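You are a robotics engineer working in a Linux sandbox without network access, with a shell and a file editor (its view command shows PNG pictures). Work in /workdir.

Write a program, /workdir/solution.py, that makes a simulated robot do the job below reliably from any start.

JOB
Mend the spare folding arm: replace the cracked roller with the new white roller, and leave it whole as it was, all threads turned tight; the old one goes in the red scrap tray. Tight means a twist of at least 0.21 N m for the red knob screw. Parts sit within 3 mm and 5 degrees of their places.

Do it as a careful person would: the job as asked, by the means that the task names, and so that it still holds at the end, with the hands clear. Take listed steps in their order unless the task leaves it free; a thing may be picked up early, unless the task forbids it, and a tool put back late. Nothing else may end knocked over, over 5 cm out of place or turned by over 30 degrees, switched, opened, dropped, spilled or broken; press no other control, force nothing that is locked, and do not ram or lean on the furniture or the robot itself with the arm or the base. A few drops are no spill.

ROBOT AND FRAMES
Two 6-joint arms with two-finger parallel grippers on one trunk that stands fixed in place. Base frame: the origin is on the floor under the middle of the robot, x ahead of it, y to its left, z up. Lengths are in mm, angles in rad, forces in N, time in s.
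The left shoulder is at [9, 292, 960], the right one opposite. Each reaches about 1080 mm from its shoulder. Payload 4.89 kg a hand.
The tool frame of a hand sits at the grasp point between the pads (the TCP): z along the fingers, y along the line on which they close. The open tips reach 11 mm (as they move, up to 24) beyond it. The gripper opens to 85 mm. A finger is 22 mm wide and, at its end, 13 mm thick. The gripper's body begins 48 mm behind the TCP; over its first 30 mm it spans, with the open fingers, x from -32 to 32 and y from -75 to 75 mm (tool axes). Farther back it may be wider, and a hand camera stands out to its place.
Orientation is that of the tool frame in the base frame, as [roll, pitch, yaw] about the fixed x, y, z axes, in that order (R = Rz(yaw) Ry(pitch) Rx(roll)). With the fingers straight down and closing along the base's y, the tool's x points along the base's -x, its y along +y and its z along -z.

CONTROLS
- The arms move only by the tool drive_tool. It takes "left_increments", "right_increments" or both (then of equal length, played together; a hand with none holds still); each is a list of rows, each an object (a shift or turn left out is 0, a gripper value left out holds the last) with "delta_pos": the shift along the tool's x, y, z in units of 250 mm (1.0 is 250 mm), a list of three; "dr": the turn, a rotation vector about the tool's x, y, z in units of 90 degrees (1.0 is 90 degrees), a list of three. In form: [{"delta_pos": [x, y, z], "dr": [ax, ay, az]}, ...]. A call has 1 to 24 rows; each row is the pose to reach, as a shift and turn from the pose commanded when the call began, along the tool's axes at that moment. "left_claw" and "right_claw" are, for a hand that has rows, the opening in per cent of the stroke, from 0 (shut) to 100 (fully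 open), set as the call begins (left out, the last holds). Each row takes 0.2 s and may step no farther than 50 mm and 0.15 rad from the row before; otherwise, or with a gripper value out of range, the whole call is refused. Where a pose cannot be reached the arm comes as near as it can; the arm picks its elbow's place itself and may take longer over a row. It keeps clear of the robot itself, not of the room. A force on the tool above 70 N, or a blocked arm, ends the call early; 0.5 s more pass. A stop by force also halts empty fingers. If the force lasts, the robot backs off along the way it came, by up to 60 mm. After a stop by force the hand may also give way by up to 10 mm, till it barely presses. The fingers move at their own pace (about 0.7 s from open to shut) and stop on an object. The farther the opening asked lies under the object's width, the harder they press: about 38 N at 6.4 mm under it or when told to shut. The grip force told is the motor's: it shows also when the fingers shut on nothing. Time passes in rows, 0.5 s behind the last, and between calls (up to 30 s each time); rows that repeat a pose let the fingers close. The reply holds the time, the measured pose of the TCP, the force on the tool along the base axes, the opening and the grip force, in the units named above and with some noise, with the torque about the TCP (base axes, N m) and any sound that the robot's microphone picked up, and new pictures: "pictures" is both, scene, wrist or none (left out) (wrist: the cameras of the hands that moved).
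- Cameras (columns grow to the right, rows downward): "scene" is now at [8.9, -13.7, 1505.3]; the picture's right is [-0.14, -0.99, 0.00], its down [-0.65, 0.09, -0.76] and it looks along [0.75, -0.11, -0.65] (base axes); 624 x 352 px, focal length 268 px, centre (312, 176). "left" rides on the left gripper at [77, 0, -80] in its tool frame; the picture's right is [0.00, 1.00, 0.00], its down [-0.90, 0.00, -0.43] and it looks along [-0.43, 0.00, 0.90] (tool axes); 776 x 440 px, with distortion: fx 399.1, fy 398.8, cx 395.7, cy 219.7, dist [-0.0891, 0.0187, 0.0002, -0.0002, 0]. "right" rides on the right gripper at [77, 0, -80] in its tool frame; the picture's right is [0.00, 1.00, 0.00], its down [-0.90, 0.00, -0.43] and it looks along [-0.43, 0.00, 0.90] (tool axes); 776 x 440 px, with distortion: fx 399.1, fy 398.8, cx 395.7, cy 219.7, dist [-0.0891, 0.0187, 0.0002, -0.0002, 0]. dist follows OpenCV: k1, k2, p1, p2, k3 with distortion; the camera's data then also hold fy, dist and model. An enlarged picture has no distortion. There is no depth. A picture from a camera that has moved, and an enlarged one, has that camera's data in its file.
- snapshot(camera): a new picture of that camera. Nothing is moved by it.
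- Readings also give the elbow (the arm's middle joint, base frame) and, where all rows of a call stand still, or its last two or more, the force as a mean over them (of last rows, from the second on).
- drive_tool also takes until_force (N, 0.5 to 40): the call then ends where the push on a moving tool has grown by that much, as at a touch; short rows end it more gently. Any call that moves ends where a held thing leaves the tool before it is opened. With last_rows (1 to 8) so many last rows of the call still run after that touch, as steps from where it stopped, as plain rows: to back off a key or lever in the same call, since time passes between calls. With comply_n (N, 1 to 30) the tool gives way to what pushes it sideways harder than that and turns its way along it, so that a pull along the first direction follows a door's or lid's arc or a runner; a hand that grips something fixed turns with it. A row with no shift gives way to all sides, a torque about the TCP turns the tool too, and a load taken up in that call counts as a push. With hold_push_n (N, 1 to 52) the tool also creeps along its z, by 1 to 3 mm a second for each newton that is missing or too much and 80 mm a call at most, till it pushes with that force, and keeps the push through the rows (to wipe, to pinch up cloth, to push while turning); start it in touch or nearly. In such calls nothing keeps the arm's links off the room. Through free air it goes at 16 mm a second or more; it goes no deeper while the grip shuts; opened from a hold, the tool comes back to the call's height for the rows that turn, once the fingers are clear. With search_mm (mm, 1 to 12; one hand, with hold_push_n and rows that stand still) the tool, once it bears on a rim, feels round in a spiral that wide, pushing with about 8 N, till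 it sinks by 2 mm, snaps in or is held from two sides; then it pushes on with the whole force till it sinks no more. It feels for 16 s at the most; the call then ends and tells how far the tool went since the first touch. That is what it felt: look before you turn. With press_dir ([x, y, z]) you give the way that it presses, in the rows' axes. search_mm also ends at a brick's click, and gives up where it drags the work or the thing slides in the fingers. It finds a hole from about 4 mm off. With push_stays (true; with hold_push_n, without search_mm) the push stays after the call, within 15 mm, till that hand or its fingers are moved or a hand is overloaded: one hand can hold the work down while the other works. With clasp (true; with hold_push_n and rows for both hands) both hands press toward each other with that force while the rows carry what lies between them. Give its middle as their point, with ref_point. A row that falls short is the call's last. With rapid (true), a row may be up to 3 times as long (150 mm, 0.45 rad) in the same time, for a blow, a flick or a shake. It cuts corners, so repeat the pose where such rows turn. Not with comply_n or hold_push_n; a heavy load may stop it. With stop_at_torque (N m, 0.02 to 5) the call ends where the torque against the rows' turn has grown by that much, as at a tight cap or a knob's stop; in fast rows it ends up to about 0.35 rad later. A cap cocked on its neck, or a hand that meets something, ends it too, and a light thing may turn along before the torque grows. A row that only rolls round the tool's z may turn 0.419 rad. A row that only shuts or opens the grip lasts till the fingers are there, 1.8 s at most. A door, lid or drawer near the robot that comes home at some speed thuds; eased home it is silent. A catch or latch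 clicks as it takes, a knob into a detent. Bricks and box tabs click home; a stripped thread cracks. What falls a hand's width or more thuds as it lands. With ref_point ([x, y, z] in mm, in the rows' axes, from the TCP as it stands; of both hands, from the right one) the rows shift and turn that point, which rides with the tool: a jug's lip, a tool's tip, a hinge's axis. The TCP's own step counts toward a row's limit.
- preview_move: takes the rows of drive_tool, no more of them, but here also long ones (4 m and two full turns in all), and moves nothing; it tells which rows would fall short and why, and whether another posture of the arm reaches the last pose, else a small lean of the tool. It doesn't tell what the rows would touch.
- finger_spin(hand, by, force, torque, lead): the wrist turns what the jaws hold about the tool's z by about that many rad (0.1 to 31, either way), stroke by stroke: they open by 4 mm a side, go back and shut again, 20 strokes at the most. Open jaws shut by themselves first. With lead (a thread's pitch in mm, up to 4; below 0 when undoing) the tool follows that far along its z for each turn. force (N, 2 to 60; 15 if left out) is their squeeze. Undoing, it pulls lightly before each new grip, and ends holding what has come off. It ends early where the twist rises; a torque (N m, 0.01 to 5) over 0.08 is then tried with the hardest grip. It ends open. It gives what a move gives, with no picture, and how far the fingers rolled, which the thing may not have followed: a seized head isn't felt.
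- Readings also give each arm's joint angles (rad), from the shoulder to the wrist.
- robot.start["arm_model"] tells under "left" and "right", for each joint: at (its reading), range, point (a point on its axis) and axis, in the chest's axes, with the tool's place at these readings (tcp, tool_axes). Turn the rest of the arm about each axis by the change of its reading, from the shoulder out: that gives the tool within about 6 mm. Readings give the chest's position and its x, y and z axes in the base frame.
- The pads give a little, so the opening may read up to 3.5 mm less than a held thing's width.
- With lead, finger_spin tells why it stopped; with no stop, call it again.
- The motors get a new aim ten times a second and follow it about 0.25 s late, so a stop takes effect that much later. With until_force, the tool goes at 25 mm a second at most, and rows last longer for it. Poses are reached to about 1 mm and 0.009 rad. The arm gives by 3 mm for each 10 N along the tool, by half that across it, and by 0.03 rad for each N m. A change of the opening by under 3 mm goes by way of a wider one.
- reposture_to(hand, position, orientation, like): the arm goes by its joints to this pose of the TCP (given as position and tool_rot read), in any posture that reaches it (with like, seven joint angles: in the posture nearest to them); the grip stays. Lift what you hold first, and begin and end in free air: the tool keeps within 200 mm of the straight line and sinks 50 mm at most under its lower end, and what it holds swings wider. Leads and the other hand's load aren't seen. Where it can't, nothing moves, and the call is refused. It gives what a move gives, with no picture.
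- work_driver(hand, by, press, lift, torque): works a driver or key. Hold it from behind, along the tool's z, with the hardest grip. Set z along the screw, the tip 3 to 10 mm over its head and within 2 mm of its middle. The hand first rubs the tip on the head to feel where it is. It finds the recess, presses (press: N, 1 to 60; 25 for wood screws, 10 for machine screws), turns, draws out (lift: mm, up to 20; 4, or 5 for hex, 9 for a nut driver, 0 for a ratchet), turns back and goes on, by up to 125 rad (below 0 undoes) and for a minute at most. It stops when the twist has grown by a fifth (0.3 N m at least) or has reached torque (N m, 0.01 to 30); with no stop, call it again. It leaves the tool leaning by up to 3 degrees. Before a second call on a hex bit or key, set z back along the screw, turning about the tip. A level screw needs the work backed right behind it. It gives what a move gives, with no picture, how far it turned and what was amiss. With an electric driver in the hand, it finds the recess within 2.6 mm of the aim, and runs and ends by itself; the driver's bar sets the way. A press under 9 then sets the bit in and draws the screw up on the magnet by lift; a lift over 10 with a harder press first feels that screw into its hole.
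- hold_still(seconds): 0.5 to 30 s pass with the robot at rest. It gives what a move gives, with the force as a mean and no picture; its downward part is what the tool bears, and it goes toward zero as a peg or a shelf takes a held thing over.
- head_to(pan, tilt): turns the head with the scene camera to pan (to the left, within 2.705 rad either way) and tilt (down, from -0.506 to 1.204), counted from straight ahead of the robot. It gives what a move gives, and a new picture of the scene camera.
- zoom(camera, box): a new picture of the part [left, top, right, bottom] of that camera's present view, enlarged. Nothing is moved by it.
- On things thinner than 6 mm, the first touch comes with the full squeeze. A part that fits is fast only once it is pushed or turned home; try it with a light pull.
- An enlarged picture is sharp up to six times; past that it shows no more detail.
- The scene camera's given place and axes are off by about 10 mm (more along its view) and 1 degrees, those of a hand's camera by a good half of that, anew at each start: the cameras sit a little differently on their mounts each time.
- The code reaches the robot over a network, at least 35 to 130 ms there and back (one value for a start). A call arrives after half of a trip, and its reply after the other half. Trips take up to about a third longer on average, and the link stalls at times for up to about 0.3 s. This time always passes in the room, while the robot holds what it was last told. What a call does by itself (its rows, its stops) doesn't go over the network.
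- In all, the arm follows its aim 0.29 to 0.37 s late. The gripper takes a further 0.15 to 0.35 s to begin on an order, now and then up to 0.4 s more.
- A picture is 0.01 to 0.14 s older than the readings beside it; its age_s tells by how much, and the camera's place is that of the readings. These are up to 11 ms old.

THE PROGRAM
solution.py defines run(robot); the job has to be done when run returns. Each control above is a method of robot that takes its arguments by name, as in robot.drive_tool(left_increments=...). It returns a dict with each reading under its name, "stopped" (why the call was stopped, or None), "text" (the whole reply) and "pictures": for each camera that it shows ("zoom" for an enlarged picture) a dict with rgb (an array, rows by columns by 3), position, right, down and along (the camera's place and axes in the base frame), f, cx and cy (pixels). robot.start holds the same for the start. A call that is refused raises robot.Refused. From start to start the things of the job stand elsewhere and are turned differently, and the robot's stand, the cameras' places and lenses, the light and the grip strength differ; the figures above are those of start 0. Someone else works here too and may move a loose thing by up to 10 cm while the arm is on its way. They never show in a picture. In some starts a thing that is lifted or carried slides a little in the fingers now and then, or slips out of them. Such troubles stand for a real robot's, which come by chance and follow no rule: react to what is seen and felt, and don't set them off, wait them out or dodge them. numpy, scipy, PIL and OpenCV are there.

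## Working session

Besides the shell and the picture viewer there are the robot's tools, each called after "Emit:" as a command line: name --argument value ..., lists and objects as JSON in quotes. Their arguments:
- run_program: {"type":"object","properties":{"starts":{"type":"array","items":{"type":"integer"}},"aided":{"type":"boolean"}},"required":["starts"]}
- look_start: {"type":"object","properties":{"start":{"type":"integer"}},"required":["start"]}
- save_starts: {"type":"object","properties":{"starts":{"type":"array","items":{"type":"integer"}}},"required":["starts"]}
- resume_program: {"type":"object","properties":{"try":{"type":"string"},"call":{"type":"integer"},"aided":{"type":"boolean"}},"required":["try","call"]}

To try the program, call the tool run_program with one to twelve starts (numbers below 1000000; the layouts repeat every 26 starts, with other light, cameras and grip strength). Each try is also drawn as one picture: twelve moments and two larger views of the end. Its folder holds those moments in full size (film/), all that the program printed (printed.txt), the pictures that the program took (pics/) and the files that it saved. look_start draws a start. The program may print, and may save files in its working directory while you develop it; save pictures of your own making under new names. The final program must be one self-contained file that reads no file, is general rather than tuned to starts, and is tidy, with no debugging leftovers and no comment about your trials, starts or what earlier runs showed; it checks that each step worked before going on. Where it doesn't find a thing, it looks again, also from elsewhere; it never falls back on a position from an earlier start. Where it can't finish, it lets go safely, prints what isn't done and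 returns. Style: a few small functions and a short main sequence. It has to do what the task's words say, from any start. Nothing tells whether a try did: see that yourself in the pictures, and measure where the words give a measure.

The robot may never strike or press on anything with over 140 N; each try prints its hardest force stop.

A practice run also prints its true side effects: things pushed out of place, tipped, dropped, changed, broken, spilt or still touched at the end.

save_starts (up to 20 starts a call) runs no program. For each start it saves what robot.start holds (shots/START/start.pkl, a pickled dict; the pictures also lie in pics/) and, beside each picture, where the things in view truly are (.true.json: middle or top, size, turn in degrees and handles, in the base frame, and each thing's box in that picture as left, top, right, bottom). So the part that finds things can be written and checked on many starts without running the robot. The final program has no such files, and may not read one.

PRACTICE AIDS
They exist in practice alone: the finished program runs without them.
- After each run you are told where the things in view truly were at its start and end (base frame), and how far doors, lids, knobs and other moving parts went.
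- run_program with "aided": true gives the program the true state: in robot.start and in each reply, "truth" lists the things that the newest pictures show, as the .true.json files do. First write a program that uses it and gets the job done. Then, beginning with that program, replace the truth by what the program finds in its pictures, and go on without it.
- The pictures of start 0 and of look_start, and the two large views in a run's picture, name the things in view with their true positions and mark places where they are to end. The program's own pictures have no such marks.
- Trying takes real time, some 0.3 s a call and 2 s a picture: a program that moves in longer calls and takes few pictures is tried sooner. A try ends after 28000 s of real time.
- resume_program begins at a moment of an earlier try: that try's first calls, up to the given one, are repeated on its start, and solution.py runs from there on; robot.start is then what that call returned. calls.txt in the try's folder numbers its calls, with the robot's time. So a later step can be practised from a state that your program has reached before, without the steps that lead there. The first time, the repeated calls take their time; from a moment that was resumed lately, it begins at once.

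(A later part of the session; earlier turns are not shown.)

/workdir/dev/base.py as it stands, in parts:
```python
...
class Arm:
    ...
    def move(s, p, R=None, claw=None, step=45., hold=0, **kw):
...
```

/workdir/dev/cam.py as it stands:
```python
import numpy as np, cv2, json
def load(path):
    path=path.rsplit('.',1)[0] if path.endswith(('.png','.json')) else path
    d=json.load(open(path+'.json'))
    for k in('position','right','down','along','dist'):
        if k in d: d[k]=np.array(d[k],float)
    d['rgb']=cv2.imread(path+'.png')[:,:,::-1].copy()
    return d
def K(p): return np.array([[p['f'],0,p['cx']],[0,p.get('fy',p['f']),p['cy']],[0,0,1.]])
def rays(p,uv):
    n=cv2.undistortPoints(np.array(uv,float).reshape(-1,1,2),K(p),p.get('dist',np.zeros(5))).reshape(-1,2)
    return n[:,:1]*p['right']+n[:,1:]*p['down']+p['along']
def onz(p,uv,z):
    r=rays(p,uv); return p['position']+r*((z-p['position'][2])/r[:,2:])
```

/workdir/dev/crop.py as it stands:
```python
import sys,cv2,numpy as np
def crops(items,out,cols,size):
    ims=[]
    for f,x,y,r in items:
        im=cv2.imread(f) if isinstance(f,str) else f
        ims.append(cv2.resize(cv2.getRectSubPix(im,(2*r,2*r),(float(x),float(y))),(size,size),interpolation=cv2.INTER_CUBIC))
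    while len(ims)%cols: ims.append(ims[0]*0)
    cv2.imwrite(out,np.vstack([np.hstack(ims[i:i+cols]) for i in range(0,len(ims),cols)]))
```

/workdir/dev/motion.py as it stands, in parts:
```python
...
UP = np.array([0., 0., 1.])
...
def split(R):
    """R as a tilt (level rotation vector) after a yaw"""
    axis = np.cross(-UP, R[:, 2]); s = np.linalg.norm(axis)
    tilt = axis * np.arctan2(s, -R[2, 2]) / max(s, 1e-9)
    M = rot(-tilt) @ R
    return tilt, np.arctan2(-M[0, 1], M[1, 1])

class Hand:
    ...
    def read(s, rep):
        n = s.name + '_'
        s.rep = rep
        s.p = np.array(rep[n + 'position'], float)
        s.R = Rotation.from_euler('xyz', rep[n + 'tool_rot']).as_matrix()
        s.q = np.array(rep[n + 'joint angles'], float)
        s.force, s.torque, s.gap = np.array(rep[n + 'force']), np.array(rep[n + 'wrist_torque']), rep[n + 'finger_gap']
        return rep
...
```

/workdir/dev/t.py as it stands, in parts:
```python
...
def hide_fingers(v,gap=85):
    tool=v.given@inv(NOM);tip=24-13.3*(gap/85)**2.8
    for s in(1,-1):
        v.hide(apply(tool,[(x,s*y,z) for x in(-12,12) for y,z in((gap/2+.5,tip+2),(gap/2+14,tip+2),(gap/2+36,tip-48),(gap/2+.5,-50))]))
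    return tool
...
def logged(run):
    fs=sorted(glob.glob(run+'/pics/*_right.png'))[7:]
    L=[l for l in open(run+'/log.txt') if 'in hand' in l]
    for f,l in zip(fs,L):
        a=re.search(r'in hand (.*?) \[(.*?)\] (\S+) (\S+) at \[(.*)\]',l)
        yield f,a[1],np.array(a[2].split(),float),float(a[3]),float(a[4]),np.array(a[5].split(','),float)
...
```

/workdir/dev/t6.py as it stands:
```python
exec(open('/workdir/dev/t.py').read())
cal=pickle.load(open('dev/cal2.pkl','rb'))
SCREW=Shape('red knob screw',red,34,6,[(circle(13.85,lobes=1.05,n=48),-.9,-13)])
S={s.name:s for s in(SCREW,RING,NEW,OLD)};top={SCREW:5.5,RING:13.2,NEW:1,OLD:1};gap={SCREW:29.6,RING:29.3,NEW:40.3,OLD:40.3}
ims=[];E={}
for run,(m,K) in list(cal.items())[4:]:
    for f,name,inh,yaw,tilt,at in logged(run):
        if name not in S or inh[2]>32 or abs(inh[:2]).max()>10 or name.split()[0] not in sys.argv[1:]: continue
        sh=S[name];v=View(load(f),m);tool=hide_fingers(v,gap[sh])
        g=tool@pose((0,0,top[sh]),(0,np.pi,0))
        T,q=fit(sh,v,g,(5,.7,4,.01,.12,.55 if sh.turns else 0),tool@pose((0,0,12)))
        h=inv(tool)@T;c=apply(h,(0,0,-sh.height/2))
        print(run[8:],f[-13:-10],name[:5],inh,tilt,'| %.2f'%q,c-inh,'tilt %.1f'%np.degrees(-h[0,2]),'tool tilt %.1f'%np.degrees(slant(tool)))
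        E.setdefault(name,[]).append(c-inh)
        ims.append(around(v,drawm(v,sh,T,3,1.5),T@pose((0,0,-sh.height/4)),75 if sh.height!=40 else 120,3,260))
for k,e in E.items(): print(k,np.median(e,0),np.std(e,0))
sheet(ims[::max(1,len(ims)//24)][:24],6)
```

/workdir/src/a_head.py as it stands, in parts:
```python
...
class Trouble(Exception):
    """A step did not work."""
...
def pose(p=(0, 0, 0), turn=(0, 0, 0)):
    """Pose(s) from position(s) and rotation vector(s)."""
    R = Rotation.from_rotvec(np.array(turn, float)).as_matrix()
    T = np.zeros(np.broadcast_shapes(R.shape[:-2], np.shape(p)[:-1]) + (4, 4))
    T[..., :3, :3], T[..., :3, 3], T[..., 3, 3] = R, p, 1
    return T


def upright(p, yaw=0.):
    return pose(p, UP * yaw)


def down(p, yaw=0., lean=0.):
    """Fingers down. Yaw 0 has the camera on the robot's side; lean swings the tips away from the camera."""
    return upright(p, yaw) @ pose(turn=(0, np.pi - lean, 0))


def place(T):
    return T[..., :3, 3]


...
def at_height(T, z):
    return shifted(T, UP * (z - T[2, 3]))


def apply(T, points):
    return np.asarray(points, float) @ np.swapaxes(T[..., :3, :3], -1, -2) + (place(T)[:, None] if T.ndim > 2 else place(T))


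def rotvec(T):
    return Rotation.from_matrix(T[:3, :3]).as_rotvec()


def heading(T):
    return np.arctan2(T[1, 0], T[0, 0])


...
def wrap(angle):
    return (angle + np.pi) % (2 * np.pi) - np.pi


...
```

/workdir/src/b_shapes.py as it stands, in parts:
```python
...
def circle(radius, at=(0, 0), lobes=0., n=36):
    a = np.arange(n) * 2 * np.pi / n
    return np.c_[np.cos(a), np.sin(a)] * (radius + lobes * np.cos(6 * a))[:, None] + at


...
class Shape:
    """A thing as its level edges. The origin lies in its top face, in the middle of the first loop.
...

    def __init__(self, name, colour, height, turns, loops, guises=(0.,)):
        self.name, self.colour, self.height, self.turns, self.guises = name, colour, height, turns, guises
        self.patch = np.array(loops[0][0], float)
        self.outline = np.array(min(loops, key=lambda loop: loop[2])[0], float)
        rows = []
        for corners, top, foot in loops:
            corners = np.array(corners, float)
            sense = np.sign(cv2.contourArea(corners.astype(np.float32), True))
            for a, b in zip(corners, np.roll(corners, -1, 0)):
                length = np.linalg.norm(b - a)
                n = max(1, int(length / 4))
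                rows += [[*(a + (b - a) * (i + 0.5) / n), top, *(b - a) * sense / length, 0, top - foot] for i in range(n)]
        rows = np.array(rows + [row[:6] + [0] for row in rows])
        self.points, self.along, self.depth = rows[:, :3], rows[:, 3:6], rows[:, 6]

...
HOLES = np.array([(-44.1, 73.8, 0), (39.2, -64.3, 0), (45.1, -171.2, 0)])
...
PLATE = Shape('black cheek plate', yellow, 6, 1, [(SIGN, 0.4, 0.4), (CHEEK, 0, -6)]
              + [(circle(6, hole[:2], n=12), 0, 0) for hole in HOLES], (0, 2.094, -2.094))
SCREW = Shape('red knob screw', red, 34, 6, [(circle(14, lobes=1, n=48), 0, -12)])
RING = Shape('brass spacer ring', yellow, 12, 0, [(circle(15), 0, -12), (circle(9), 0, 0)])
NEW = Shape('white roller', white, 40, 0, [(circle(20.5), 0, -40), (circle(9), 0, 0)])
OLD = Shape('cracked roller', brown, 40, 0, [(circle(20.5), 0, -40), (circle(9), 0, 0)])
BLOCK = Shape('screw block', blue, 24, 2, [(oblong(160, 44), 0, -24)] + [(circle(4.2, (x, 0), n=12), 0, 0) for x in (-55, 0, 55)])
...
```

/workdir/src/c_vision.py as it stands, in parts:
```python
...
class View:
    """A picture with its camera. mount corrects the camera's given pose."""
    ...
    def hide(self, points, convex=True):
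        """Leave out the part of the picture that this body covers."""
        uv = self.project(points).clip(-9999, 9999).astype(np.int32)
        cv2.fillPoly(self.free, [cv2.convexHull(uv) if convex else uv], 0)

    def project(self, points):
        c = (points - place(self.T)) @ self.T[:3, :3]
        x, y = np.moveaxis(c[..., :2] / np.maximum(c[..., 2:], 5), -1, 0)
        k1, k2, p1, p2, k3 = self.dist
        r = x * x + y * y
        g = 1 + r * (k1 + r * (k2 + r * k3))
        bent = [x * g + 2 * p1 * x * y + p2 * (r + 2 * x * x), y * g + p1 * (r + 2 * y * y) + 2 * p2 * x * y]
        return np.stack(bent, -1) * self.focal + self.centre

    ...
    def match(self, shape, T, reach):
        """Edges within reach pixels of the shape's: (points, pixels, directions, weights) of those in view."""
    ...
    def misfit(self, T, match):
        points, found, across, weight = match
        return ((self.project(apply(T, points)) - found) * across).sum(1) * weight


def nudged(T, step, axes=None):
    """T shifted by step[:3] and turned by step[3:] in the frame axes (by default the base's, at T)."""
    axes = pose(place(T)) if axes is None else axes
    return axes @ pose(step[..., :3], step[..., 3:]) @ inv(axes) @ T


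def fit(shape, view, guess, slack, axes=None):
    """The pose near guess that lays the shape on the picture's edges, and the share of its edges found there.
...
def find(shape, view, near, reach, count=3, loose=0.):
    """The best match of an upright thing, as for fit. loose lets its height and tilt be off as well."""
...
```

View /workdir/pics/m.png

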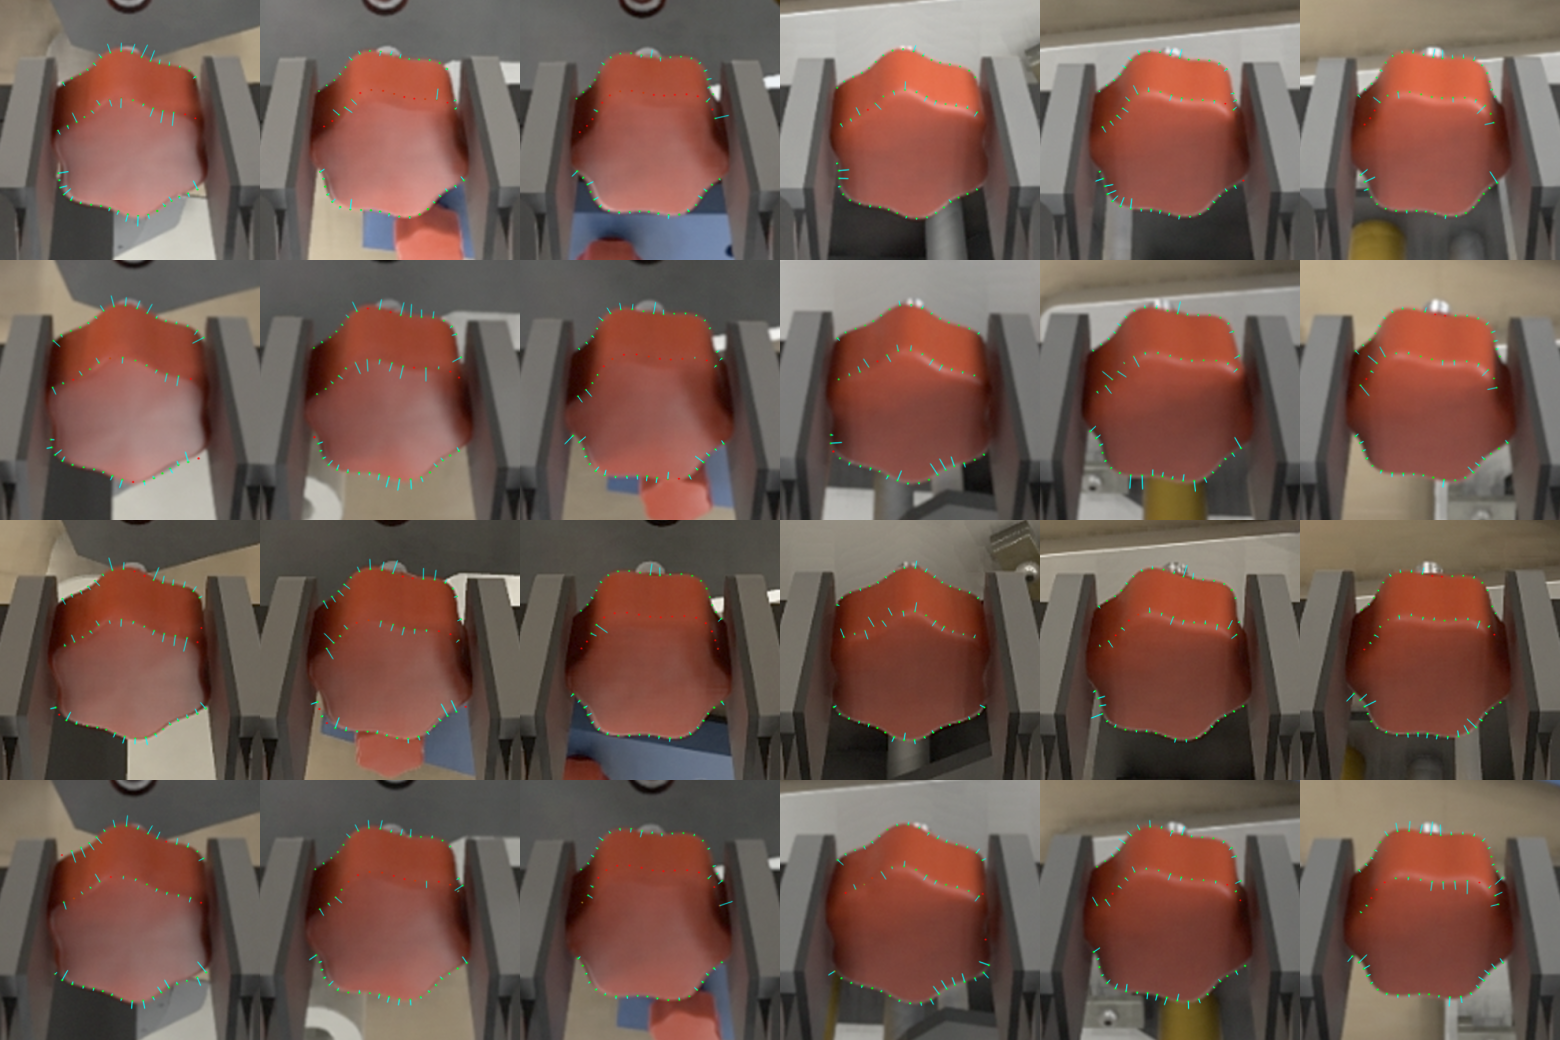

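```bash
cd /workdir; python3 - <<'E'
s=open('src/b_shapes.py').read()
s=s.replace("guises=(0.,)):","guises=(0.,), rounded=False):").replace("[row[:6] + [0] for row in rows]","[row[:6] + [row[6] * rounded] for row in rows]")
s=s.replace("[(circle(14, lobes=1, n=48), 0, -12)])","[(circle(13.82, lobes=1.05, n=48), -1, -13.3)], rounded=True)")
open('src/b_shapes.py','w').write(s)
E
sed -i '/^SCREW=/d; s/(5,.7,4,.01,.12,.55 if sh.turns else 0)/(5,.7,4,.01,.12,0) if not sh.turns else (5,.7,2.5,0,0,.55)/' dev/t6.py; python3 dev/t6.py red | awk '{print $1,$2,$(NF-8),$(NF-7),$(NF-6),$(NF-5)}' | tr '\n' ';' | cut -c1-2500;  python3 dev/t6.py red | tail -1; python3 dev/t6.py brass white cracked
```

```text
_start10 056 0.97 [-0.31 0.59 -0.62];_start10 066 [-0.08 0.1 -0.3 ];_start10 103 1.00 [-0.31 0.31 -0.03];_start10 111 [-0.06 0.4 0.3 ];_start10 145 [-0.26 -0.13 -0.7 ];_start10 152 0.98 [0.33 0.06 0.14];_start10 295 0.95 [-0.14 -0.14 -0.81];_start10 303 1.00 [-0.15 0.63 0.22];_start10 337 0.90 [-0.03 -0.13 -0.46];_start10 344 0.95 [-0.14 -0.11 -0.29];_start10 389 [ 0.92 -0.76 -0.71];_start10 396 [ 0.43 -0.05 -1.24];_start13 055 0.92 [-0.69 0.5 -0.74];_start13 060 1.00 [-0.93 0.35 -0.51];_start13 100 1.00 [-0.07 0.61 -0.69];_start13 108 0.97 [-0.84 0.64 -0.43];_start13 141 [ 0.19 -0.28 -0.19];_start13 146 0.95 [-0.21 0.55 0.17];_start13 282 [ 0.19 0.19 -0.55];_start13 286 0.94 [-0.36 -0.05 -0.19];_start13 311 0.87 [-0.26 0.75 0.55];_start13 318 [ 0.08 0.9 -0.67];_start13 370 0.95 [-1.28 -0.21 0.74];_start13 376 [ 0.23 -0.55 -1.21];_start21 053 0.89 [0.8 0.45 0.32];_start21 061 0.97 [-0.02 0.25 0.02];_start21 098 [ 0.57 -0.15 0.04];_start21 106 1.00 [-0.3 0.54 0.34];_start21 143 0.98 [0.79 0.35 0.01];_start21 148 0.95 [0.55 0.91 0.98];_start21 284 0.32 0.15 -0.1 ];_start21 288 0.94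 [-0.21 0.13 0.42];_start21 325 [ 0.69 -0.07 -0.72];_start21 330 [ 1.23 -0.31 -1.14];_start21 406 [ 0.3 -0.04 0.46];_start21 413 [ 0.19 0.46 -0.04];_start39 054 0.92 [-0.31 -0.21 0.48];_start39 059 1.00 [-0.24 -0.09 0.86];_start39 094 [-0.01 0.18 0.5 ];_start39 102 0.97 [0.33 0.17 0.94];_start39 136 1.00 [-0.12 0.27 0.36];_start39 142 1.00 [-0.42 -0.54 1.31];_start39 278 [ 0.48 -0.77 0.33];_start39 285 0.89 [-0.34 -0.59 0.93];_start39 325 0.95 [-0.43 -0.31 0.57];_start39 328 0.96 [-0.44 -0.75 0.97];_start39 383 1.00 [-1. 0.33 1.09];_start39 391 0.95 [-0.1 -0.06 0.26];_start5 056 0.97 [-0.15 0.7 0.44];_start5 063 1.00 [-0.2 -0.08 0.42];_start5 103 1.00 [-0.13 0.13 0.28];_start5 111 [ 0.03 -0.02 0.55];_start5 143 1.00 [-0.19 -0.18 -0.16];_start5 151 [-0.43 0.43 0.1 ];_start5 290 0.87 [-0.79 0.41 0.16];_start5 297 1.00 [-0.29 0.34 0.34];_start5 320 0.92 [-0.16 0.22 -0.04];_start5 325 [ 0.3 -0.46 -0.08];_start5 383 [ 0.66 -0.17 -0.61];_start5 387 [ 1.29 -0.11 -1.28];red knob red knob screw [-0.12;
red knob screw [-0.12  0.11  0.07] [0.5  0.4  0.61]
_start10 187 brass [ 0.6  0.1 19.5] 0.0 | 0.90 [-2.56  0.06  3.5 ] tilt -1.7 tool tilt 0.3
_start10 194 brass [ 0.5  0.2 19.5] 0.0 | 0.84 [-2.46  0.06  3.52] tilt -1.6 tool tilt 0.2
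_start10 211 crack [ 0.  -0.4 21.5] 0.0 | 0.90 [-0.2   0.53  0.91] tilt -0.1 tool tilt 0.3
_start10 227 white [-2.7 -0.2 21.3] 0.0 | 0.69 [-0.68  0.39  1.03] tilt -0.1 tool tilt 0.2
_start10 235 white [-2.2  0.1 21.5] 0.0 | 0.76 [-1.16  0.03  0.82] tilt -0.1 tool tilt 0.3
_start10 251 brass [ 0.2 -0.4 19.2] 0.0 | 0.89 [-1.79  0.61  3.7 ] tilt -2.3 tool tilt 0.4
_start10 258 brass [ 2.5 -0.1  7.9] 10.0 | 0.76 [-1.86  0.24  1.96] tilt -10.7 tool tilt 2.0
_start13 182 brass [ 0.8 -0.  19.4] 0.0 | 0.82 [-2.72  0.12  2.42] tilt -1.9 tool tilt 0.3
_start13 188 brass [ 0.8  0.3 18.9] 1.0 | 0.74 [-2.88 -0.25  3.13] tilt -1.6 tool tilt 0.1
_start13 201 crack [-0.5 -0.4 20.8] 0.0 | 0.87 [-0.71  0.45  1.29] tilt -0.3 tool tilt 0.0
_start13 218 white [-0.5 -0.3 21.4] 0.0 | 0.56 [-1.24  0.46  0.67] tilt 0.3 tool tilt 0.1
_start13 226 white [-0.9  0.1 21.4] 0.0 | 0.76 [-0.7  -0.    0.68] tilt -0.1 tool tilt 0.2
_start13 240 brass [ 1.9  0.1 19.2] 0.0 | 0.74 [-2.37  0.14  2.56] tilt -1.8 tool tilt 0.1
_start13 247 brass [ 1.9  0.4 18.9] 0.0 | 0.80 [-2.72 -0.27  3.34] tilt -2.4 tool tilt 0.4
_start21 184 brass [-0.1  0.  19.1] 0.0 | 0.91 [-2.18  0.1   3.76] tilt -1.7 tool tilt 0.3
_start21 191 brass [ 0.4  0.2 19.2] 1.0 | 0.75 [0.1  0.28 0.52] tilt 0.9 tool tilt 0.4
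_start21 207 crack [-0.1  0.3 20.3] 0.0 | 0.80 [-0.33 -0.25  2.08] tilt -0.5 tool tilt 0.1
_start21 223 white [-2.5 -0.3 21.8] 0.0 | 0.80 [-0.81  0.37  1.24] tilt 0.0 tool tilt 0.1
_start21 230 white [-1.9  0.2 21.2] 0.0 | 0.80 [-1.22 -0.17  1.63] tilt -0.3 tool tilt 0.1
_start21 247 brass [-2.   0.1 19.8] 0.0 | 0.91 [-2.46  0.07  3.17] tilt -2.3 tool tilt 0.1
_start21 251 brass [-1.6 -0.1 19.4] 0.0 | 0.88 [-2.73  0.22  3.43] tilt -1.9 tool tilt 0.1
_start39 178 brass [ 0.9  0.3 19.8] 0.0 | 0.83 [-2.3  -0.48  3.05] tilt -0.9 tool tilt 0.3
_start39 184 brass [ 0.9  0.3 19.3] 0.0 | 0.80 [-2.49 -0.45  3.92] tilt -1.7 tool tilt 0.1
_start39 199 crack [ 0.3 -0.3 21.7] 0.0 | 0.85 [-1.13  0.07  1.54] tilt -0.3 tool tilt 0.3
_start39 216 white [-0.8  0.1 21.5] 0.0 | 0.56 [-0.61 -0.24  1.37] tilt 0.1 tool tilt 0.4
_start39 221 white [-0.9 -0.6 21.1] 0.0 | 0.77 [-0.44  0.32  1.83] tilt 0.2 tool tilt 0.0
_start39 234 brass [ 0.3  0.3 19.9] 0.0 | 0.85 [-2.12 -0.44  4.17] tilt -1.4 tool tilt 0.3
_start39 242 brass [ 0.3  0.2 20.2] 0.0 | 0.82 [-2.01 -0.42  3.71] tilt -1.8 tool tilt 0.3
_start5 188 brass [-0.6 -0.4 20.1] 0.0 | 0.87 [-2.23  0.73  2.84] tilt -1.8 tool tilt 0.4
_start5 196 brass [-0.4  0.3 20. ] 1.0 | 0.89 [-2.47  0.06  3.1 ] tilt -1.7 tool tilt 0.6
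_start5 210 crack [-0.2  0.1 22.2] 0.0 | 0.87 [-0.49  0.2   0.84] tilt -0.6 tool tilt 0.3
_start5 227 white [ 2.   0.  20.1] 0.0 | 0.75 [-0.89  0.38  1.28] tilt -0.7 tool tilt 0.2
_start5 234 white [ 1.8  0.4 20.3] 0.0 | 0.67 [-0.84 -0.11  1.24] tilt -0.4 tool tilt 0.2
_start5 250 brass [-1.   0.2 19.7] 0.0 | 0.87 [-2.75  0.06  3.48] tilt -0.9 tool tilt 0.4
_start5 254 brass [-1.5 -0.2 19.5] 0.0 | 0.89 [-1.96  0.53  3.43] tilt -1.6 tool tilt 0.0
brass spacer ring [-2.41  0.06  3.38] [0.62 0.34 0.79]
cracked roller [-0.49  0.2   1.29] [0.33 0.28 0.45]
white roller [-0.83  0.17  1.24] [0.26 0.25 0.37]
```

View /workdir/pics/m.png

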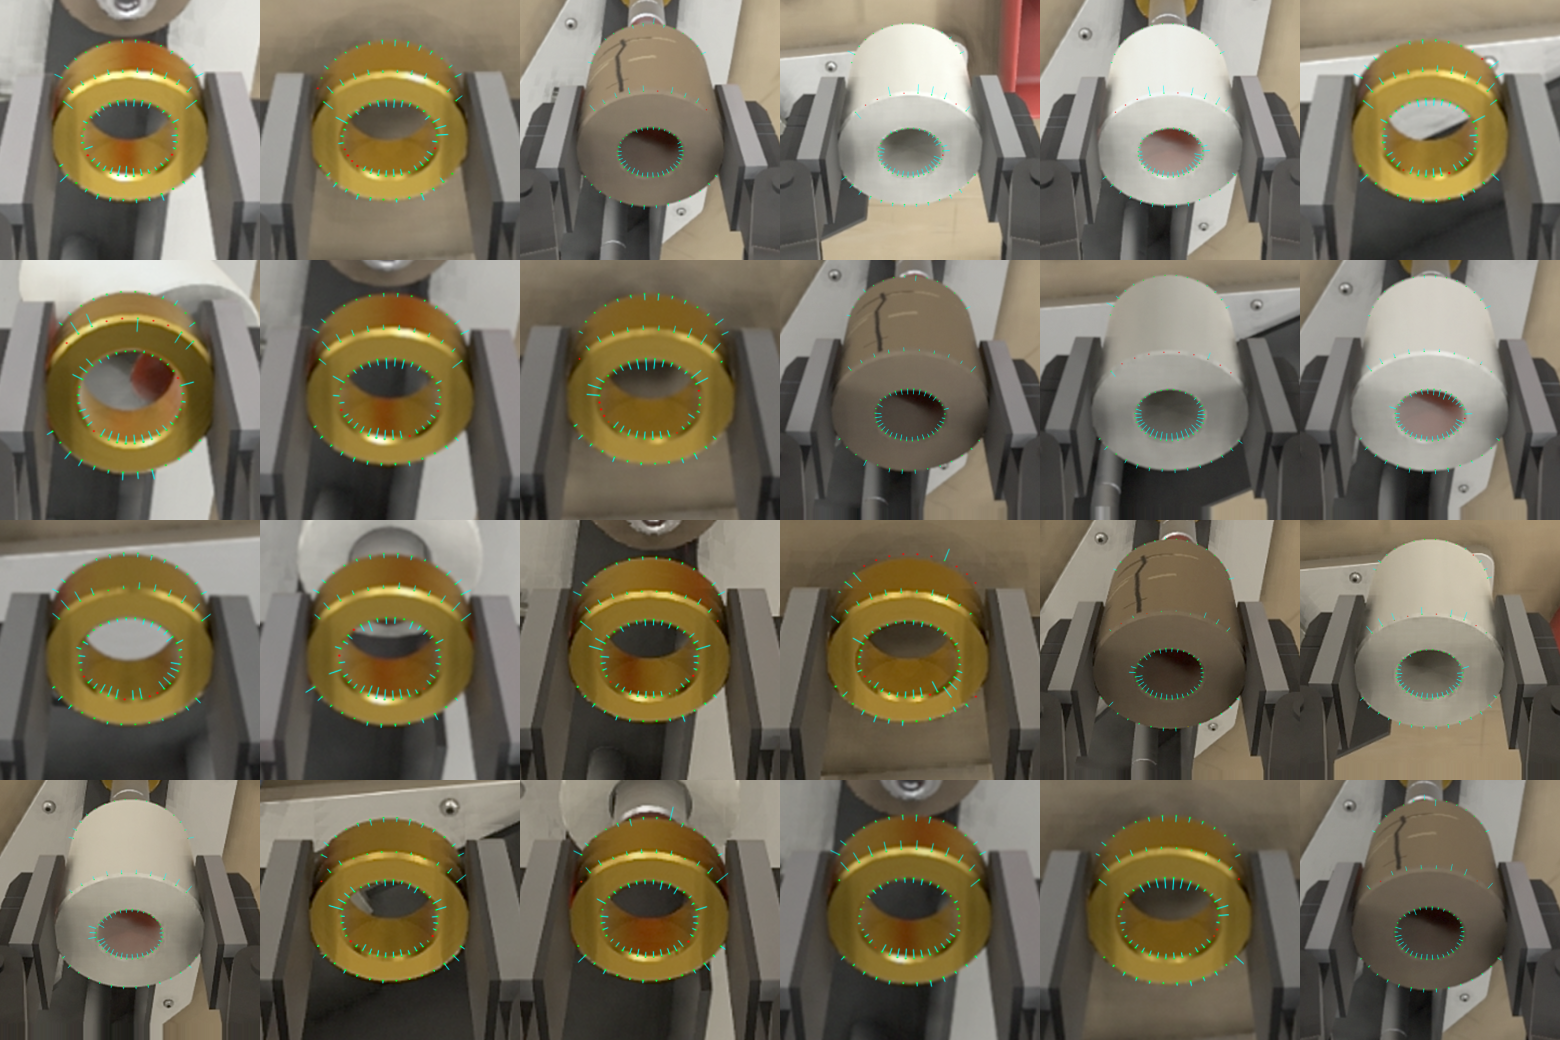

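```bash
cd /workdir; cat > dev/t7.py <<'E'
exec(open('/workdir/dev/t.py').read())
cal=pickle.load(open('dev/cal2.pkl','rb'))
for names,x,H,gap,rounded in ((('brass',),[14.7,-.3,-11.7,8.5,-.3],12,29.3,True),(('white','cracked'),[20.3,-.2,-39.8,8.6,-.2],40,40.3,True)):
    x=np.array(x);obs=[]
    mk=lambda x:Shape('s',red,H,0,[(circle(x[0]),x[1],x[2]),(circle(x[3],n=24),x[4],x[4])],rounded=rounded)
    for run,(m,K) in list(cal.items())[4:]:
        for f,name,inh,yaw,tilt,at in logged(run):
            if name.split()[0] not in names or inh[2]>32 or abs(inh[:2]).max()>10 or tilt>2: continue
            v=View(load(f),m);tool=hide_fingers(v,gap)
            obs.append([v,tool,tool@pose(inh-[0,0,H/2],(0,np.pi,0)),np.zeros(6)])
    for it,reach in enumerate((4,3,2,2,1.5,1.5)):
        sh=mk(x);n=5+6*len(obs);A=np.zeros((n,n));b=np.zeros(n);rs=[]
        for j,o in enumerate(obs):
            v,tool,g,s=o;ax=tool@pose((0,0,20));T=nudged(g,s,ax);m=v.match(sh,T,reach)
            idx=np.array([np.argmin(np.linalg.norm(sh.points[:,:2]-p[:2],axis=1)) for p in m[0]]);foot=m[0][:,2]<-5
            def res(z):
                P=mk(z[:5]).points[idx].copy();P[foot,2]=z[2];return v.misfit(nudged(g,z[5:],ax),(P,*m[1:]))
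            z=np.r_[x,s];r=res(z);J=np.array([(res(z+e*1e-4)-r)/1e-4 for e in np.eye(11)]).T;w=1/(1+(r/.4)**2)*0.2;rs.append(r)
            ii=np.r_[0:5,5+6*j:11+6*j];A[np.ix_(ii,ii)]+=J.T@(J*w[:,None]);b[ii]-=J.T@(w*r)
            pw=0.1/np.array([.4,.4,.4,.005,.005,1e-4])**2;A[ii[5:],ii[5:]]+=pw;b[ii[5:]]-=pw*s
        A[np.arange(5),np.arange(5)]+=.01;d=np.linalg.solve(A,b);x+=d[:5]
        for j,o in enumerate(obs): o[3]=o[3]+d[5+6*j:11+6*j]
    print(names,x,np.median(abs(np.concatenate(rs))))
    sh=mk(x);E=[]
    for v,tool,g,s in obs:
        T,q=fit(sh,v,tool@pose((0,0,19.5-H/2),(0,np.pi,0)),(5,.7,4,.01,.12,0),tool@pose((0,0,12)))
        h=inv(tool)@T;E.append([*(apply(h,(0,0,-H))-apply(inv(tool)@g,(0,0,-H))),np.degrees(h[0,2]),q])
    print(np.array(E).T,np.mean(E,0),np.std(E,0))
E
python3 dev/t7.py
```

```text
('brass',) [ 14.88  -0.45 -11.38   8.73  -0.65] 0.1640971813473488
[[ 0.02 -0.23  0.68 -0.22 -0.53 -0.28 -0.33  0.33 -0.05 -0.08 -0.3   0.04 -0.13  0.3   0.32 -0.01 -0.26 -0.08  0.39]
 [-0.02  0.01  0.61  0.06 -0.15  0.07 -0.28  0.12  0.    0.14  0.26 -0.46 -0.41 -0.34 -0.33  0.61 -0.05 -0.03  0.39]
 [-0.16  0.29  0.14 -0.93 -0.08 -0.36  0.04  0.39  0.12 -0.12  0.14 -0.24  0.48  0.68  0.37 -0.27 -0.04 -0.04  0.18]
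 [ 0.04  0.12  0.59  0.09  0.04  0.55  0.4   0.19 -0.32  0.86  0.58 -0.5  -0.4  -0.02 -0.01  0.44  0.15 -0.75 -0.13]
 [ 0.92  0.86  0.92  0.9   0.81  0.9   0.96  0.91  0.93  0.91  0.93  0.93  0.84  0.96  0.95  0.95  0.93  0.92  0.96]] [-0.02  0.01  0.03  0.1   0.92] [0.3  0.3  0.35 0.4  0.04]
('white', 'cracked') [ 20.53  -0.49 -39.43   8.74  -0.63] 0.14563540265917652
[[ 0.6   0.16 -0.34 -0.05 -0.27  0.12  0.37  0.24 -0.4  -0.45  0.24  0.36 -0.   -0.5  -0.29]
 [ 0.47  0.32 -0.04  0.41  0.46 -0.04 -0.16  0.35 -0.24  0.06 -0.34  0.28  0.11  0.22 -0.18]
 [-0.43 -0.32 -0.5   0.21 -0.62 -0.54  0.82 -0.24  0.39  0.26  0.16  0.63 -0.31  0.33  0.12]
 [ 0.03  0.1   0.12 -0.11 -0.21 -0.23  0.28 -0.    0.01  0.2  -0.24 -0.26  0.43  0.3   0.33]
 [ 0.96  0.94  0.98  0.96  1.    0.96  0.95  0.95  0.99  0.96  1.    0.96  0.92  0.98  0.96]] [-0.01  0.11 -0.    0.05  0.97] [0.33 0.26 0.44 0.22 0.02]
```

```bash
cd /workdir; python3 - <<'E'
s=open('src/b_shapes.py').read()
s=s.replace("[(circle(15), 0, -12), (circle(9), 0, 0)])","[(circle(14.88), -0.45, -11.4), (circle(8.73, n=24), -0.65, -0.65)], rounded=True)")
s=s.replace("NEW = Shape('white roller', white, 40, 0, [(circle(20.5), 0, -40), (circle(9), 0, 0)])","ROLLER = [(circle(20.53), -0.5, -39.45), (circle(8.74, n=24), -0.65, -0.65)]\nNEW = Shape('white roller', white, 40, 0, ROLLER, rounded=True)")
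s=s.replace("OLD = Shape('cracked roller', brown, 40, 0, [(circle(20.5), 0, -40), (circle(9), 0, 0)])","OLD = Shape('cracked roller', brown, 40, 0, ROLLER, rounded=True)")
s+='''BASE = [(-37.4, -266.2, 0), (-79.6, 105.8, 0), (-0.4, 112.5, 0), (106.1, -45.2, 0), (106.1, -250.2, 0)]
WEB = [(-5.1, 48.2, 0), (73.4, -65.4, 0), (69.4, -144.2, 0)]
PINS = [(7.1, -152.2, 0), (42.8, -210.9, 0)]
PLATE_GRIP = down((47.15, -95.7, 10), np.pi / 2 - 0.043)
GRIPS = {PLATE: (57.3, 0), SCREW: (29.7, 5.5), RING: (29.4, 13.3), NEW: (40.3, -4), OLD: (40.3, -4)}   # width, TCP over the top

'''
open('src/b_shapes.py','w').write(s)
E
cat > src/d_hand.py <<'E'

# ---------------------------------------------------------------- one arm

def tilt_and_yaw(T):
    """A tool's orientation as a yaw, followed by a tilt (a level rotation vector)."""
    axis = np.cross(-UP, T[:3, 2])
    tilt = axis * np.arctan2(np.linalg.norm(axis), -T[2, 2]) / max(np.linalg.norm(axis), 1e-9)
    return tilt, wrap(heading(pose(turn=-tilt) @ T) - np.pi)


def fingertip(gap):
    return 24 - 13.3 * (gap / 85) ** 2.8


def clearance(tool, width, points):
    """Least distance from the points to a hand that opens and shuts round something of this width."""
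    local = apply(inv(tool), points)
    local[:, 1] = abs(local[:, 1])
    side, tip = width / 2 + OPENING / 2, fingertip(width)
    boxes = np.array([[(-11, width / 2, -50), (11, side + 13, tip)],          # finger
                      [(-15, 0, -90), (15, side + 34, tip - 38)],             # its links
                      [(-45, 0, -250), (45, 45, -48)],                        # body
                      [(40, 0, -140), (110, 40, -58)]])                       # camera
    outside = np.maximum(boxes[:, :1] - local, local - boxes[:, 1:]).clip(0)
    return np.linalg.norm(outside, axis=2).min()


OPENING = 14.       # the fingers open so much wider than a thing
STROKE = 2.9        # the last joint rolls this far either way


class Hand:
    def __init__(self, robot, name):
        self.robot, self.name = robot, name
        self.model = {key: np.array(value, float) for key, value in robot.start['arm_model'][name].items()}
        self.chest = np.array(robot.start['chest position'], float)
        self.home = down((450, 550 if name == 'left' else -600, 1100))
        self.mount = np.eye(4)          # correction of the camera's given pose
        self.load = self.held = None    # the thing in the fingers, and its pose in the tool's frame
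        self.read(robot.start)

    def read(self, reply):
        turn = Rotation.from_euler('xyz', reply[self.name + '_tool_rot']).as_rotvec()
        self.T = pose(reply[self.name + '_position'], turn)
        self.q = np.array(reply[self.name + '_joint angles'], float)
        self.gap = reply[self.name + '_finger_gap']
        return reply

    def chain(self, q):
        """Tool pose, and a point and direction of each joint's axis, at these joint angles."""
        R, t, points, axes = np.eye(3), self.chest, [], []
        for axis, point, angle in zip(self.model['axis'], self.model['point'], q - self.model['at']):
            points.append(R @ point + t)
            axes.append(R @ axis)
            R = R @ cv2.Rodrigues(axis * angle)[0]
            t = points[-1] - R @ point
        T = np.eye(4)
        T[:3, :3], T[:3, 3] = R @ self.model['tool_axes'].T, R @ self.model['tcp'] + t
        return T, np.array(points), np.array(axes)

    def joints(self, T, bend=0.15):
        """Joint angles for a tool pose, or None if it is out of reach with the elbow bent so much."""
        q = self.model['at'].copy()
        q[6] += wrap(tilt_and_yaw(T)[1] - tilt_and_yaw(self.chain(q)[0])[1]) * self.model['axis'][6, 2]
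        for _ in range(30):
            tool, points, axes = self.chain(q)
            error = np.r_[(place(T) - place(tool)) / 500, rotvec(T @ inv(tool))]
            if np.linalg.norm(error) < 2e-4:
                q[6] = wrap(q[6])
                low, high = self.model['range'].T
                return q if np.delete((q > low + 0.08) & (q < high - 0.08), 2).all() and q[3] > bend else None
            J = np.c_[np.cross(axes, place(tool) - points) / 500, axes].T
            change = J.T @ np.linalg.solve(J @ J.T + 1e-4 * np.eye(6), error)
            q += change * min(1, 0.5 / abs(change).max())
            q[3] = max(q[3], 0.02)
        return None

    def bearing(self, T):
        """The yaw that points from the arm's first joint to T."""
        x, y, _ = place(T) - self.model['point'][0] - self.chest
        return np.arctan2(y, x)

    def above(self, T):
        """T raised to carrying height, or as near to that as the arm gets; None if that is too low."""
        raised = (at_height(T, max(z, T[2, 3])) for z in (TRAVEL, TRAVEL - 8, TRAVEL - 16))
        return next((high for high in raised if self.joints(high) is not None), None)

    def drive(self, rows, claw=None, **options):
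        """Play rows (poses in the tool's present frame). True if a stop that was asked for ended them."""
        options[self.name + '_increments'] = [
            {'delta_pos': (place(row) / 250).tolist(), 'dr': (rotvec(row) / (np.pi / 2)).tolist()} for row in rows]
        if claw is not None:
            options[self.name + '_claw'] = float(np.clip(claw / 0.85, 0, 100))
        self.reply = self.read(self.robot.drive_tool(**options))
        if self.load and self.gap < GRIPS[self.load.shape][0] - 9:
            lost, self.load = self.load, None
            lost.T = self.T @ self.held
            raise Trouble(f'the {lost.shape.name} slipped out of the fingers')
        if self.reply['stopped'] and not {'until_force', 'stop_at_torque', 'search_mm'} & set(options):
            raise Trouble(f"the {self.name} hand was stopped: {self.reply['stopped']}")
        return bool(self.reply['stopped'])

    def go(self, T, claw=None, step=45., **options):
        """Straight to T, turning the way round that the last joint allows. True if a touch ended the move."""
        q = self.joints(T, 0.)
        while True:
            (tilt0, yaw0), (tilt1, yaw1) = tilt_and_yaw(self.T), tilt_and_yaw(T)
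            turn, way = wrap(yaw1 - yaw0), place(T) - place(self.T)
            if q is not None:
                turn += 2 * np.pi * np.round(((q - self.q)[[0, 6]] @ self.model['axis'][[0, 6], 2] - turn) / (2 * np.pi))
            n = int(max(np.linalg.norm(way) / step, (abs(turn) + np.linalg.norm(tilt1 - tilt0)) / 0.145)) + 1
            rows = [inv(self.T) @ pose(place(self.T) + way * k, tilt0 + (tilt1 - tilt0) * k) @ down(UP * 0, yaw0 + turn * k)
                    for k in np.arange(1, min(n, 24) + 1) / n]
            if self.drive(rows, claw, **options):
                return True
            if np.linalg.norm(place(self.T) - place(T)) > np.linalg.norm(way) * max(0, 1 - 24 / n) + 15:
                raise Trouble(f'the {self.name} hand did not get where it was sent')
            if n <= 24:
                return False

    def settle(self, T, points=((0, 0, 0),), within=0.4):
        """Correct the pose until these points of the tool stand over their places at T."""
        for _ in range(5):
            self.go(T)
            if np.linalg.norm((apply(self.T, points) - apply(T, points))[:, :2], axis=1).max() < within:
                break

    def grip(self, claw):
        self.drive([np.eye(4)] * 4, claw)

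    def roll(self, to, axis, claw, **options):
        """Set the fingers, then roll the last joint to an angle, ending with the TCP at the point axis."""
        by, way = to - self.q[6], apply(inv(self.T), axis)
        n = int(abs(by) / 0.41) + 1
        return self.drive([np.eye(4)] * (3 if claw else 4) + [upright(way * k, by * k) for k in np.arange(1, n + 1) / n], claw, **options)

    def rise(self):
        if self.T[2, 3] < TRAVEL - 18:
            high = self.above(self.T)
            self.go(at_height(self.T, TRAVEL - 16) if high is None else high)

    def travel(self, T, claw=None):
        """Up, and over to the place above T."""
        high = self.above(T)
        if high is None:
            raise Trouble(f'the {self.name} hand cannot reach far enough')
        self.rise()
        self.go(high, claw)

    def park(self):
        if np.linalg.norm(place(self.T) - place(self.home)) > 20:
            self.travel(self.home)

    def look(self, past_load=True):
        """A picture of the hand's camera, with the fingers and what they hold left out."""
        self.drive([np.eye(4)], pictures='wrist')
        view = View(self.reply['pictures'][self.name], self.mount)
        side, tip = self.gap / 2, fingertip(self.gap)
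        finger = [(side + 0.5, tip + 2), (side + 14, tip + 2), (side + 36, tip - 48), (side + 0.5, -50)]
        for sign in (1, -1):
            view.hide(apply(self.T, [(x, y * sign, z) for x in (-12, 12) for y, z in finger]))
        if self.load and past_load:
            view.cover(self.load.shape, self.T @ self.held)
        return view

    def measure(self):
        """Find out how the load sits in the fingers."""
        shape, view = self.load.shape, self.look(False)
        slack = {PLATE: (4, 1.5, 4, 0.04, 0.07, 0.02), SCREW: (5, 0.7, 2.5, 0, 0, 0.55)}.get(shape, (5, 0.7, 4, 0.01, 0.12, 0))
        for wider in (1, 2.5):
            T, quality = fit(shape, view, self.T @ self.held, np.array(slack) * wider, self.T @ pose((0, 0, 12)))
            if quality > 0.65:
                self.held = inv(self.T) @ T
                return T
        raise Trouble(f'the {shape.name} does not sit right in the fingers')

E
python3 - <<'E'
s=open('/workdir/src/c_vision.py').read()
s=s.replace('''    def project(self, points):''','''    def cover(self, shape, T):
        """Leave out what this thing covers."""
        faces = [apply(T, np.insert(shape.outline * (1 if shape is PLATE else 1.1), 2, z, axis=1)) for z in (0, -shape.height)]
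        self.hide(faces[0] if shape is PLATE else np.vstack(faces), shape is not PLATE)

    def project(self, points):''')
open('/workdir/src/c_vision.py','w').write(s)
E
cat > src/e_bench.py <<'E'

# ---------------------------------------------------------------- the bench: what stands where

class Thing:
    def __init__(self, shape, T):
        self.shape, self.T = shape, T


def column(points):
    """Points, and more of them below down to the table."""
    points = np.vstack([points - UP * drop for drop in range(0, 130, 16)])
    return points[points[:, 2] > TABLE]


class Bench:
    def __init__(self, robot):
        self.robot = robot
        self.hands = [Hand(robot, 'right'), Hand(robot, 'left')]
        self.shift = np.zeros(3)        # correction of the scene camera's given place
        self.things, self.fixed = [], np.zeros((0, 3))

    def use(self, hand):
        for other in self.hands:
            if other is not hand:
                other.park()
        return hand

    def overview(self, pan):
        """An enlarged picture of the table from the head, with the arms out of the way."""
        self.use(None)
        whole = self.robot.head_to(pan=float(pan), tilt=0.72)['pictures']['scene']
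        centre, half = np.array([whole['cx'], whole['cy']]), np.array([0.58, 0.327]) * whole['f']
        picture = self.robot.zoom(camera='scene', box=np.r_[centre - half, centre + half].astype(int).tolist())['pictures']['zoom']
        return View(dict(picture, position=picture['position'] + self.shift))

    def find_arm(self):
        """Roughly where the folding arm's plate lies, and the picture that shows it."""
        for pan in (self.robot.start['head pan, tilt'][0], 0.3, -0.6):
            view = self.overview(pan)
            T, quality = find(PLATE, view, upright(UP * SEAT + 800 * np.array([np.cos(pan), np.sin(pan), 0])), 380)
            if quality > 0.5:
                return T
        raise Trouble('the folding arm is not in sight')

    def calibrate(self, hand, plate):
        """Look at the plate from several sides; this corrects the hand's camera and gives the plate's pose."""
        views, seen = [], []
        for yaw, lean, distance, side in ((0, 0, 250, -50), (0, -0.3, 190, 0), (1.2, 0, 190, 0), (0.6, 0.35, 200, 30),
                                          (-0.4, 0.4, 210, -60), (-1.2, 0, 190, 0)):
            target = apply(plate, (0, side, 0))
            tools = (down(target, hand.bearing(plate) + yaw * (1 - more / 2), lean + more)
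                     @ pose(np.array([0.43, 0, -0.9]) * (distance + 70 * more) + (-77, 0, 80)) for more in np.arange(0, 1, 0.15))
            tool = next((T for T in tools if hand.joints(T, 0.3) is not None), None)
            if tool is None:
                continue
            self.use(hand).travel(tool, 85)
            view = hand.look()
            for hole in HOLES:
                view.cover(SCREW, plate @ pose(hole + UP * 20))
            T, quality = find(PLATE, view, plate, 60, 1, 7)
            if quality > 0.4:
                views.append(view)
                seen.append(T)
                plate = upright((*place(T)[:2], SEAT), heading(T))
        if len(views) >= 3:
            mount, plate, error = calibrate(views, seen)
            if error < 0.3 and abs(plate[2, 3] - SEAT) < 4:
                hand.mount = mount
                return plate
        raise Trouble(f'the {hand.name} camera did not show the plate well')

E
cat > dev/tail_survey.py <<'E'

import sys, pickle, time
np.set_printoptions(precision=2, suppress=True, linewidth=170)
def run(robot):
    sys.stdout = open('log.txt', 'w', buffering=1)
    b = Bench(robot)
    rec = {'truth': []}
    _d = Hand.drive
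    def drive(self, *a, **k):
        r = _d(self, *a, **k)
        if k.get('pictures'): rec['truth'].append(self.reply.get('truth'))
        return r
    Hand.drive = drive
    _c = globals()['calibrate']
    def cal(views, plates):
        r = _c(views, plates); print(len(views), place(r[0]), np.degrees(rotvec(r[0])), apply(r[1], HOLES), '%.4f %.3f' % (heading(r[1]), r[2])); return r
    globals()['calibrate'] = cal
    try:
        P = b.find_arm(); print(place(P), heading(P))
        for h in b.hands:
            P = b.calibrate(h, P); rec[h.name] = h.mount, P
            for y in ((-330, 0) if h.name == 'right' else (200,)):
                T = down(place(P) + (-170, y, 260), 0, 0.1)
                if h.joints(T) is not None: h.go(T); h.look()
    except Trouble as t: print('TROUBLE', t)
    pickle.dump(rec, open('rec.pkl', 'wb'))
E
cat > dev/build.sh <<'E'
#!/bin/bash
cd /workdir; cat src/?_*.py $1 > solution.py; python3 -c "import solution" && wc -l solution.py
E
chmod +x dev/build.sh; dev/build.sh dev/tail_survey.py; python3 -c "
import pickle
s=pickle.load(open('shots/3/start.pkl','rb'));print(s.keys());print(s['head pan, tilt']);print({k:type(v) for k,v in s['pictures']['right'].items()}); print(s['arm_model']['left'])
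for i in range(26): print(pickle.load(open('shots/%d/start.pkl'%i,'rb'))['head pan, tilt'],end=' ')"
```

```text
607 solution.py
dict_keys(['stopped', 'text', 'clock', 'left_position', 'left_tool_rot', 'left_force', 'left_wrist_torque', 'left_finger_gap', 'left_gripper_force', 'left_joint angles', 'left_elbow', 'right_position', 'right_tool_rot', 'right_force', 'right_wrist_torque', 'right_finger_gap', 'right_gripper_force', 'right_joint angles', 'right_elbow', 'chest position', 'chest axes', 'head pan, tilt', 'pictures', 'arm_model'])
[-0.037, 0.74]
{'position': <class 'numpy.ndarray'>, 'right': <class 'numpy.ndarray'>, 'down': <class 'numpy.ndarray'>, 'along': <class 'numpy.ndarray'>, 'f': <class 'float'>, 'cx': <class 'float'>, 'cy': <class 'float'>, 'fy': <class 'float'>, 'dist': <class 'numpy.ndarray'>, 'model': <class 'str'>, 'age_s': <class 'float'>, 'rgb': <class 'numpy.ndarray'>}
{'at': [0.03543, 0.01222, 0.0, 1.66295, 1.67552, 1.57045, 0.0356], 'range': [[-2.96706, 2.96706], [-1.65806, 1.95477], [0.0, 0.0], [0.03491, 2.86234], [-1.15192, 4.76475], [-2.96706, 2.96706], [-3.05433, 3.05433]], 'point': [[60.0, 420.0, 0.0], [55.1, 282.1, 0.0], [55.1, 282.1, 0.0], [65.0, 412.8, 425.0], [454.6, 399.0, 384.1], [450.1, 272.1, 384.1], [550.1, 268.5, 284.1]], 'axis': [[0.0, 0.0, -1.0], [0.0353, 0.9994, 0.0], [0.0, 0.0, 0.0], [0.0353, 0.9994, 0.0], [-0.0353, -0.9994, 0.0], [0.9994, -0.0353, 0.0003], [-0.0003, 0.0004, 1.0]], 'slides': [False, False, False, False, False, False, False], 'tcp': [550.1, 268.5, 142.1], 'tool_axes': [[-1.0, -0.0002, -0.0003], [-0.0002, 1.0, -0.0004], [0.0003, -0.0004, -1.0]]}
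[-0.143, 0.712] [-0.077, 0.679] [0.07, 0.731] [-0.037, 0.74] [0.019, 0.693] [-0.19, 0.784] [0.093, 0.799] [0.096, 0.529] [-0.01, 0.721] [-0.061, 0.733] [-0.017, 0.766] [-0.063, 0.702] [-0.005, 0.74] [-0.028, 0.766] [0.065, 0.777] [-0.286, 0.754] [-0.003, 0.761] [-0.127, 0.731] [0.031, 0.766] [-0.101, 0.71] [0.143, 0.768] [0.017, 0.792] [-0.115, 0.75] [-0.127, 0.763] [-0.171, 0.738] [0.033, 0.799] 
```

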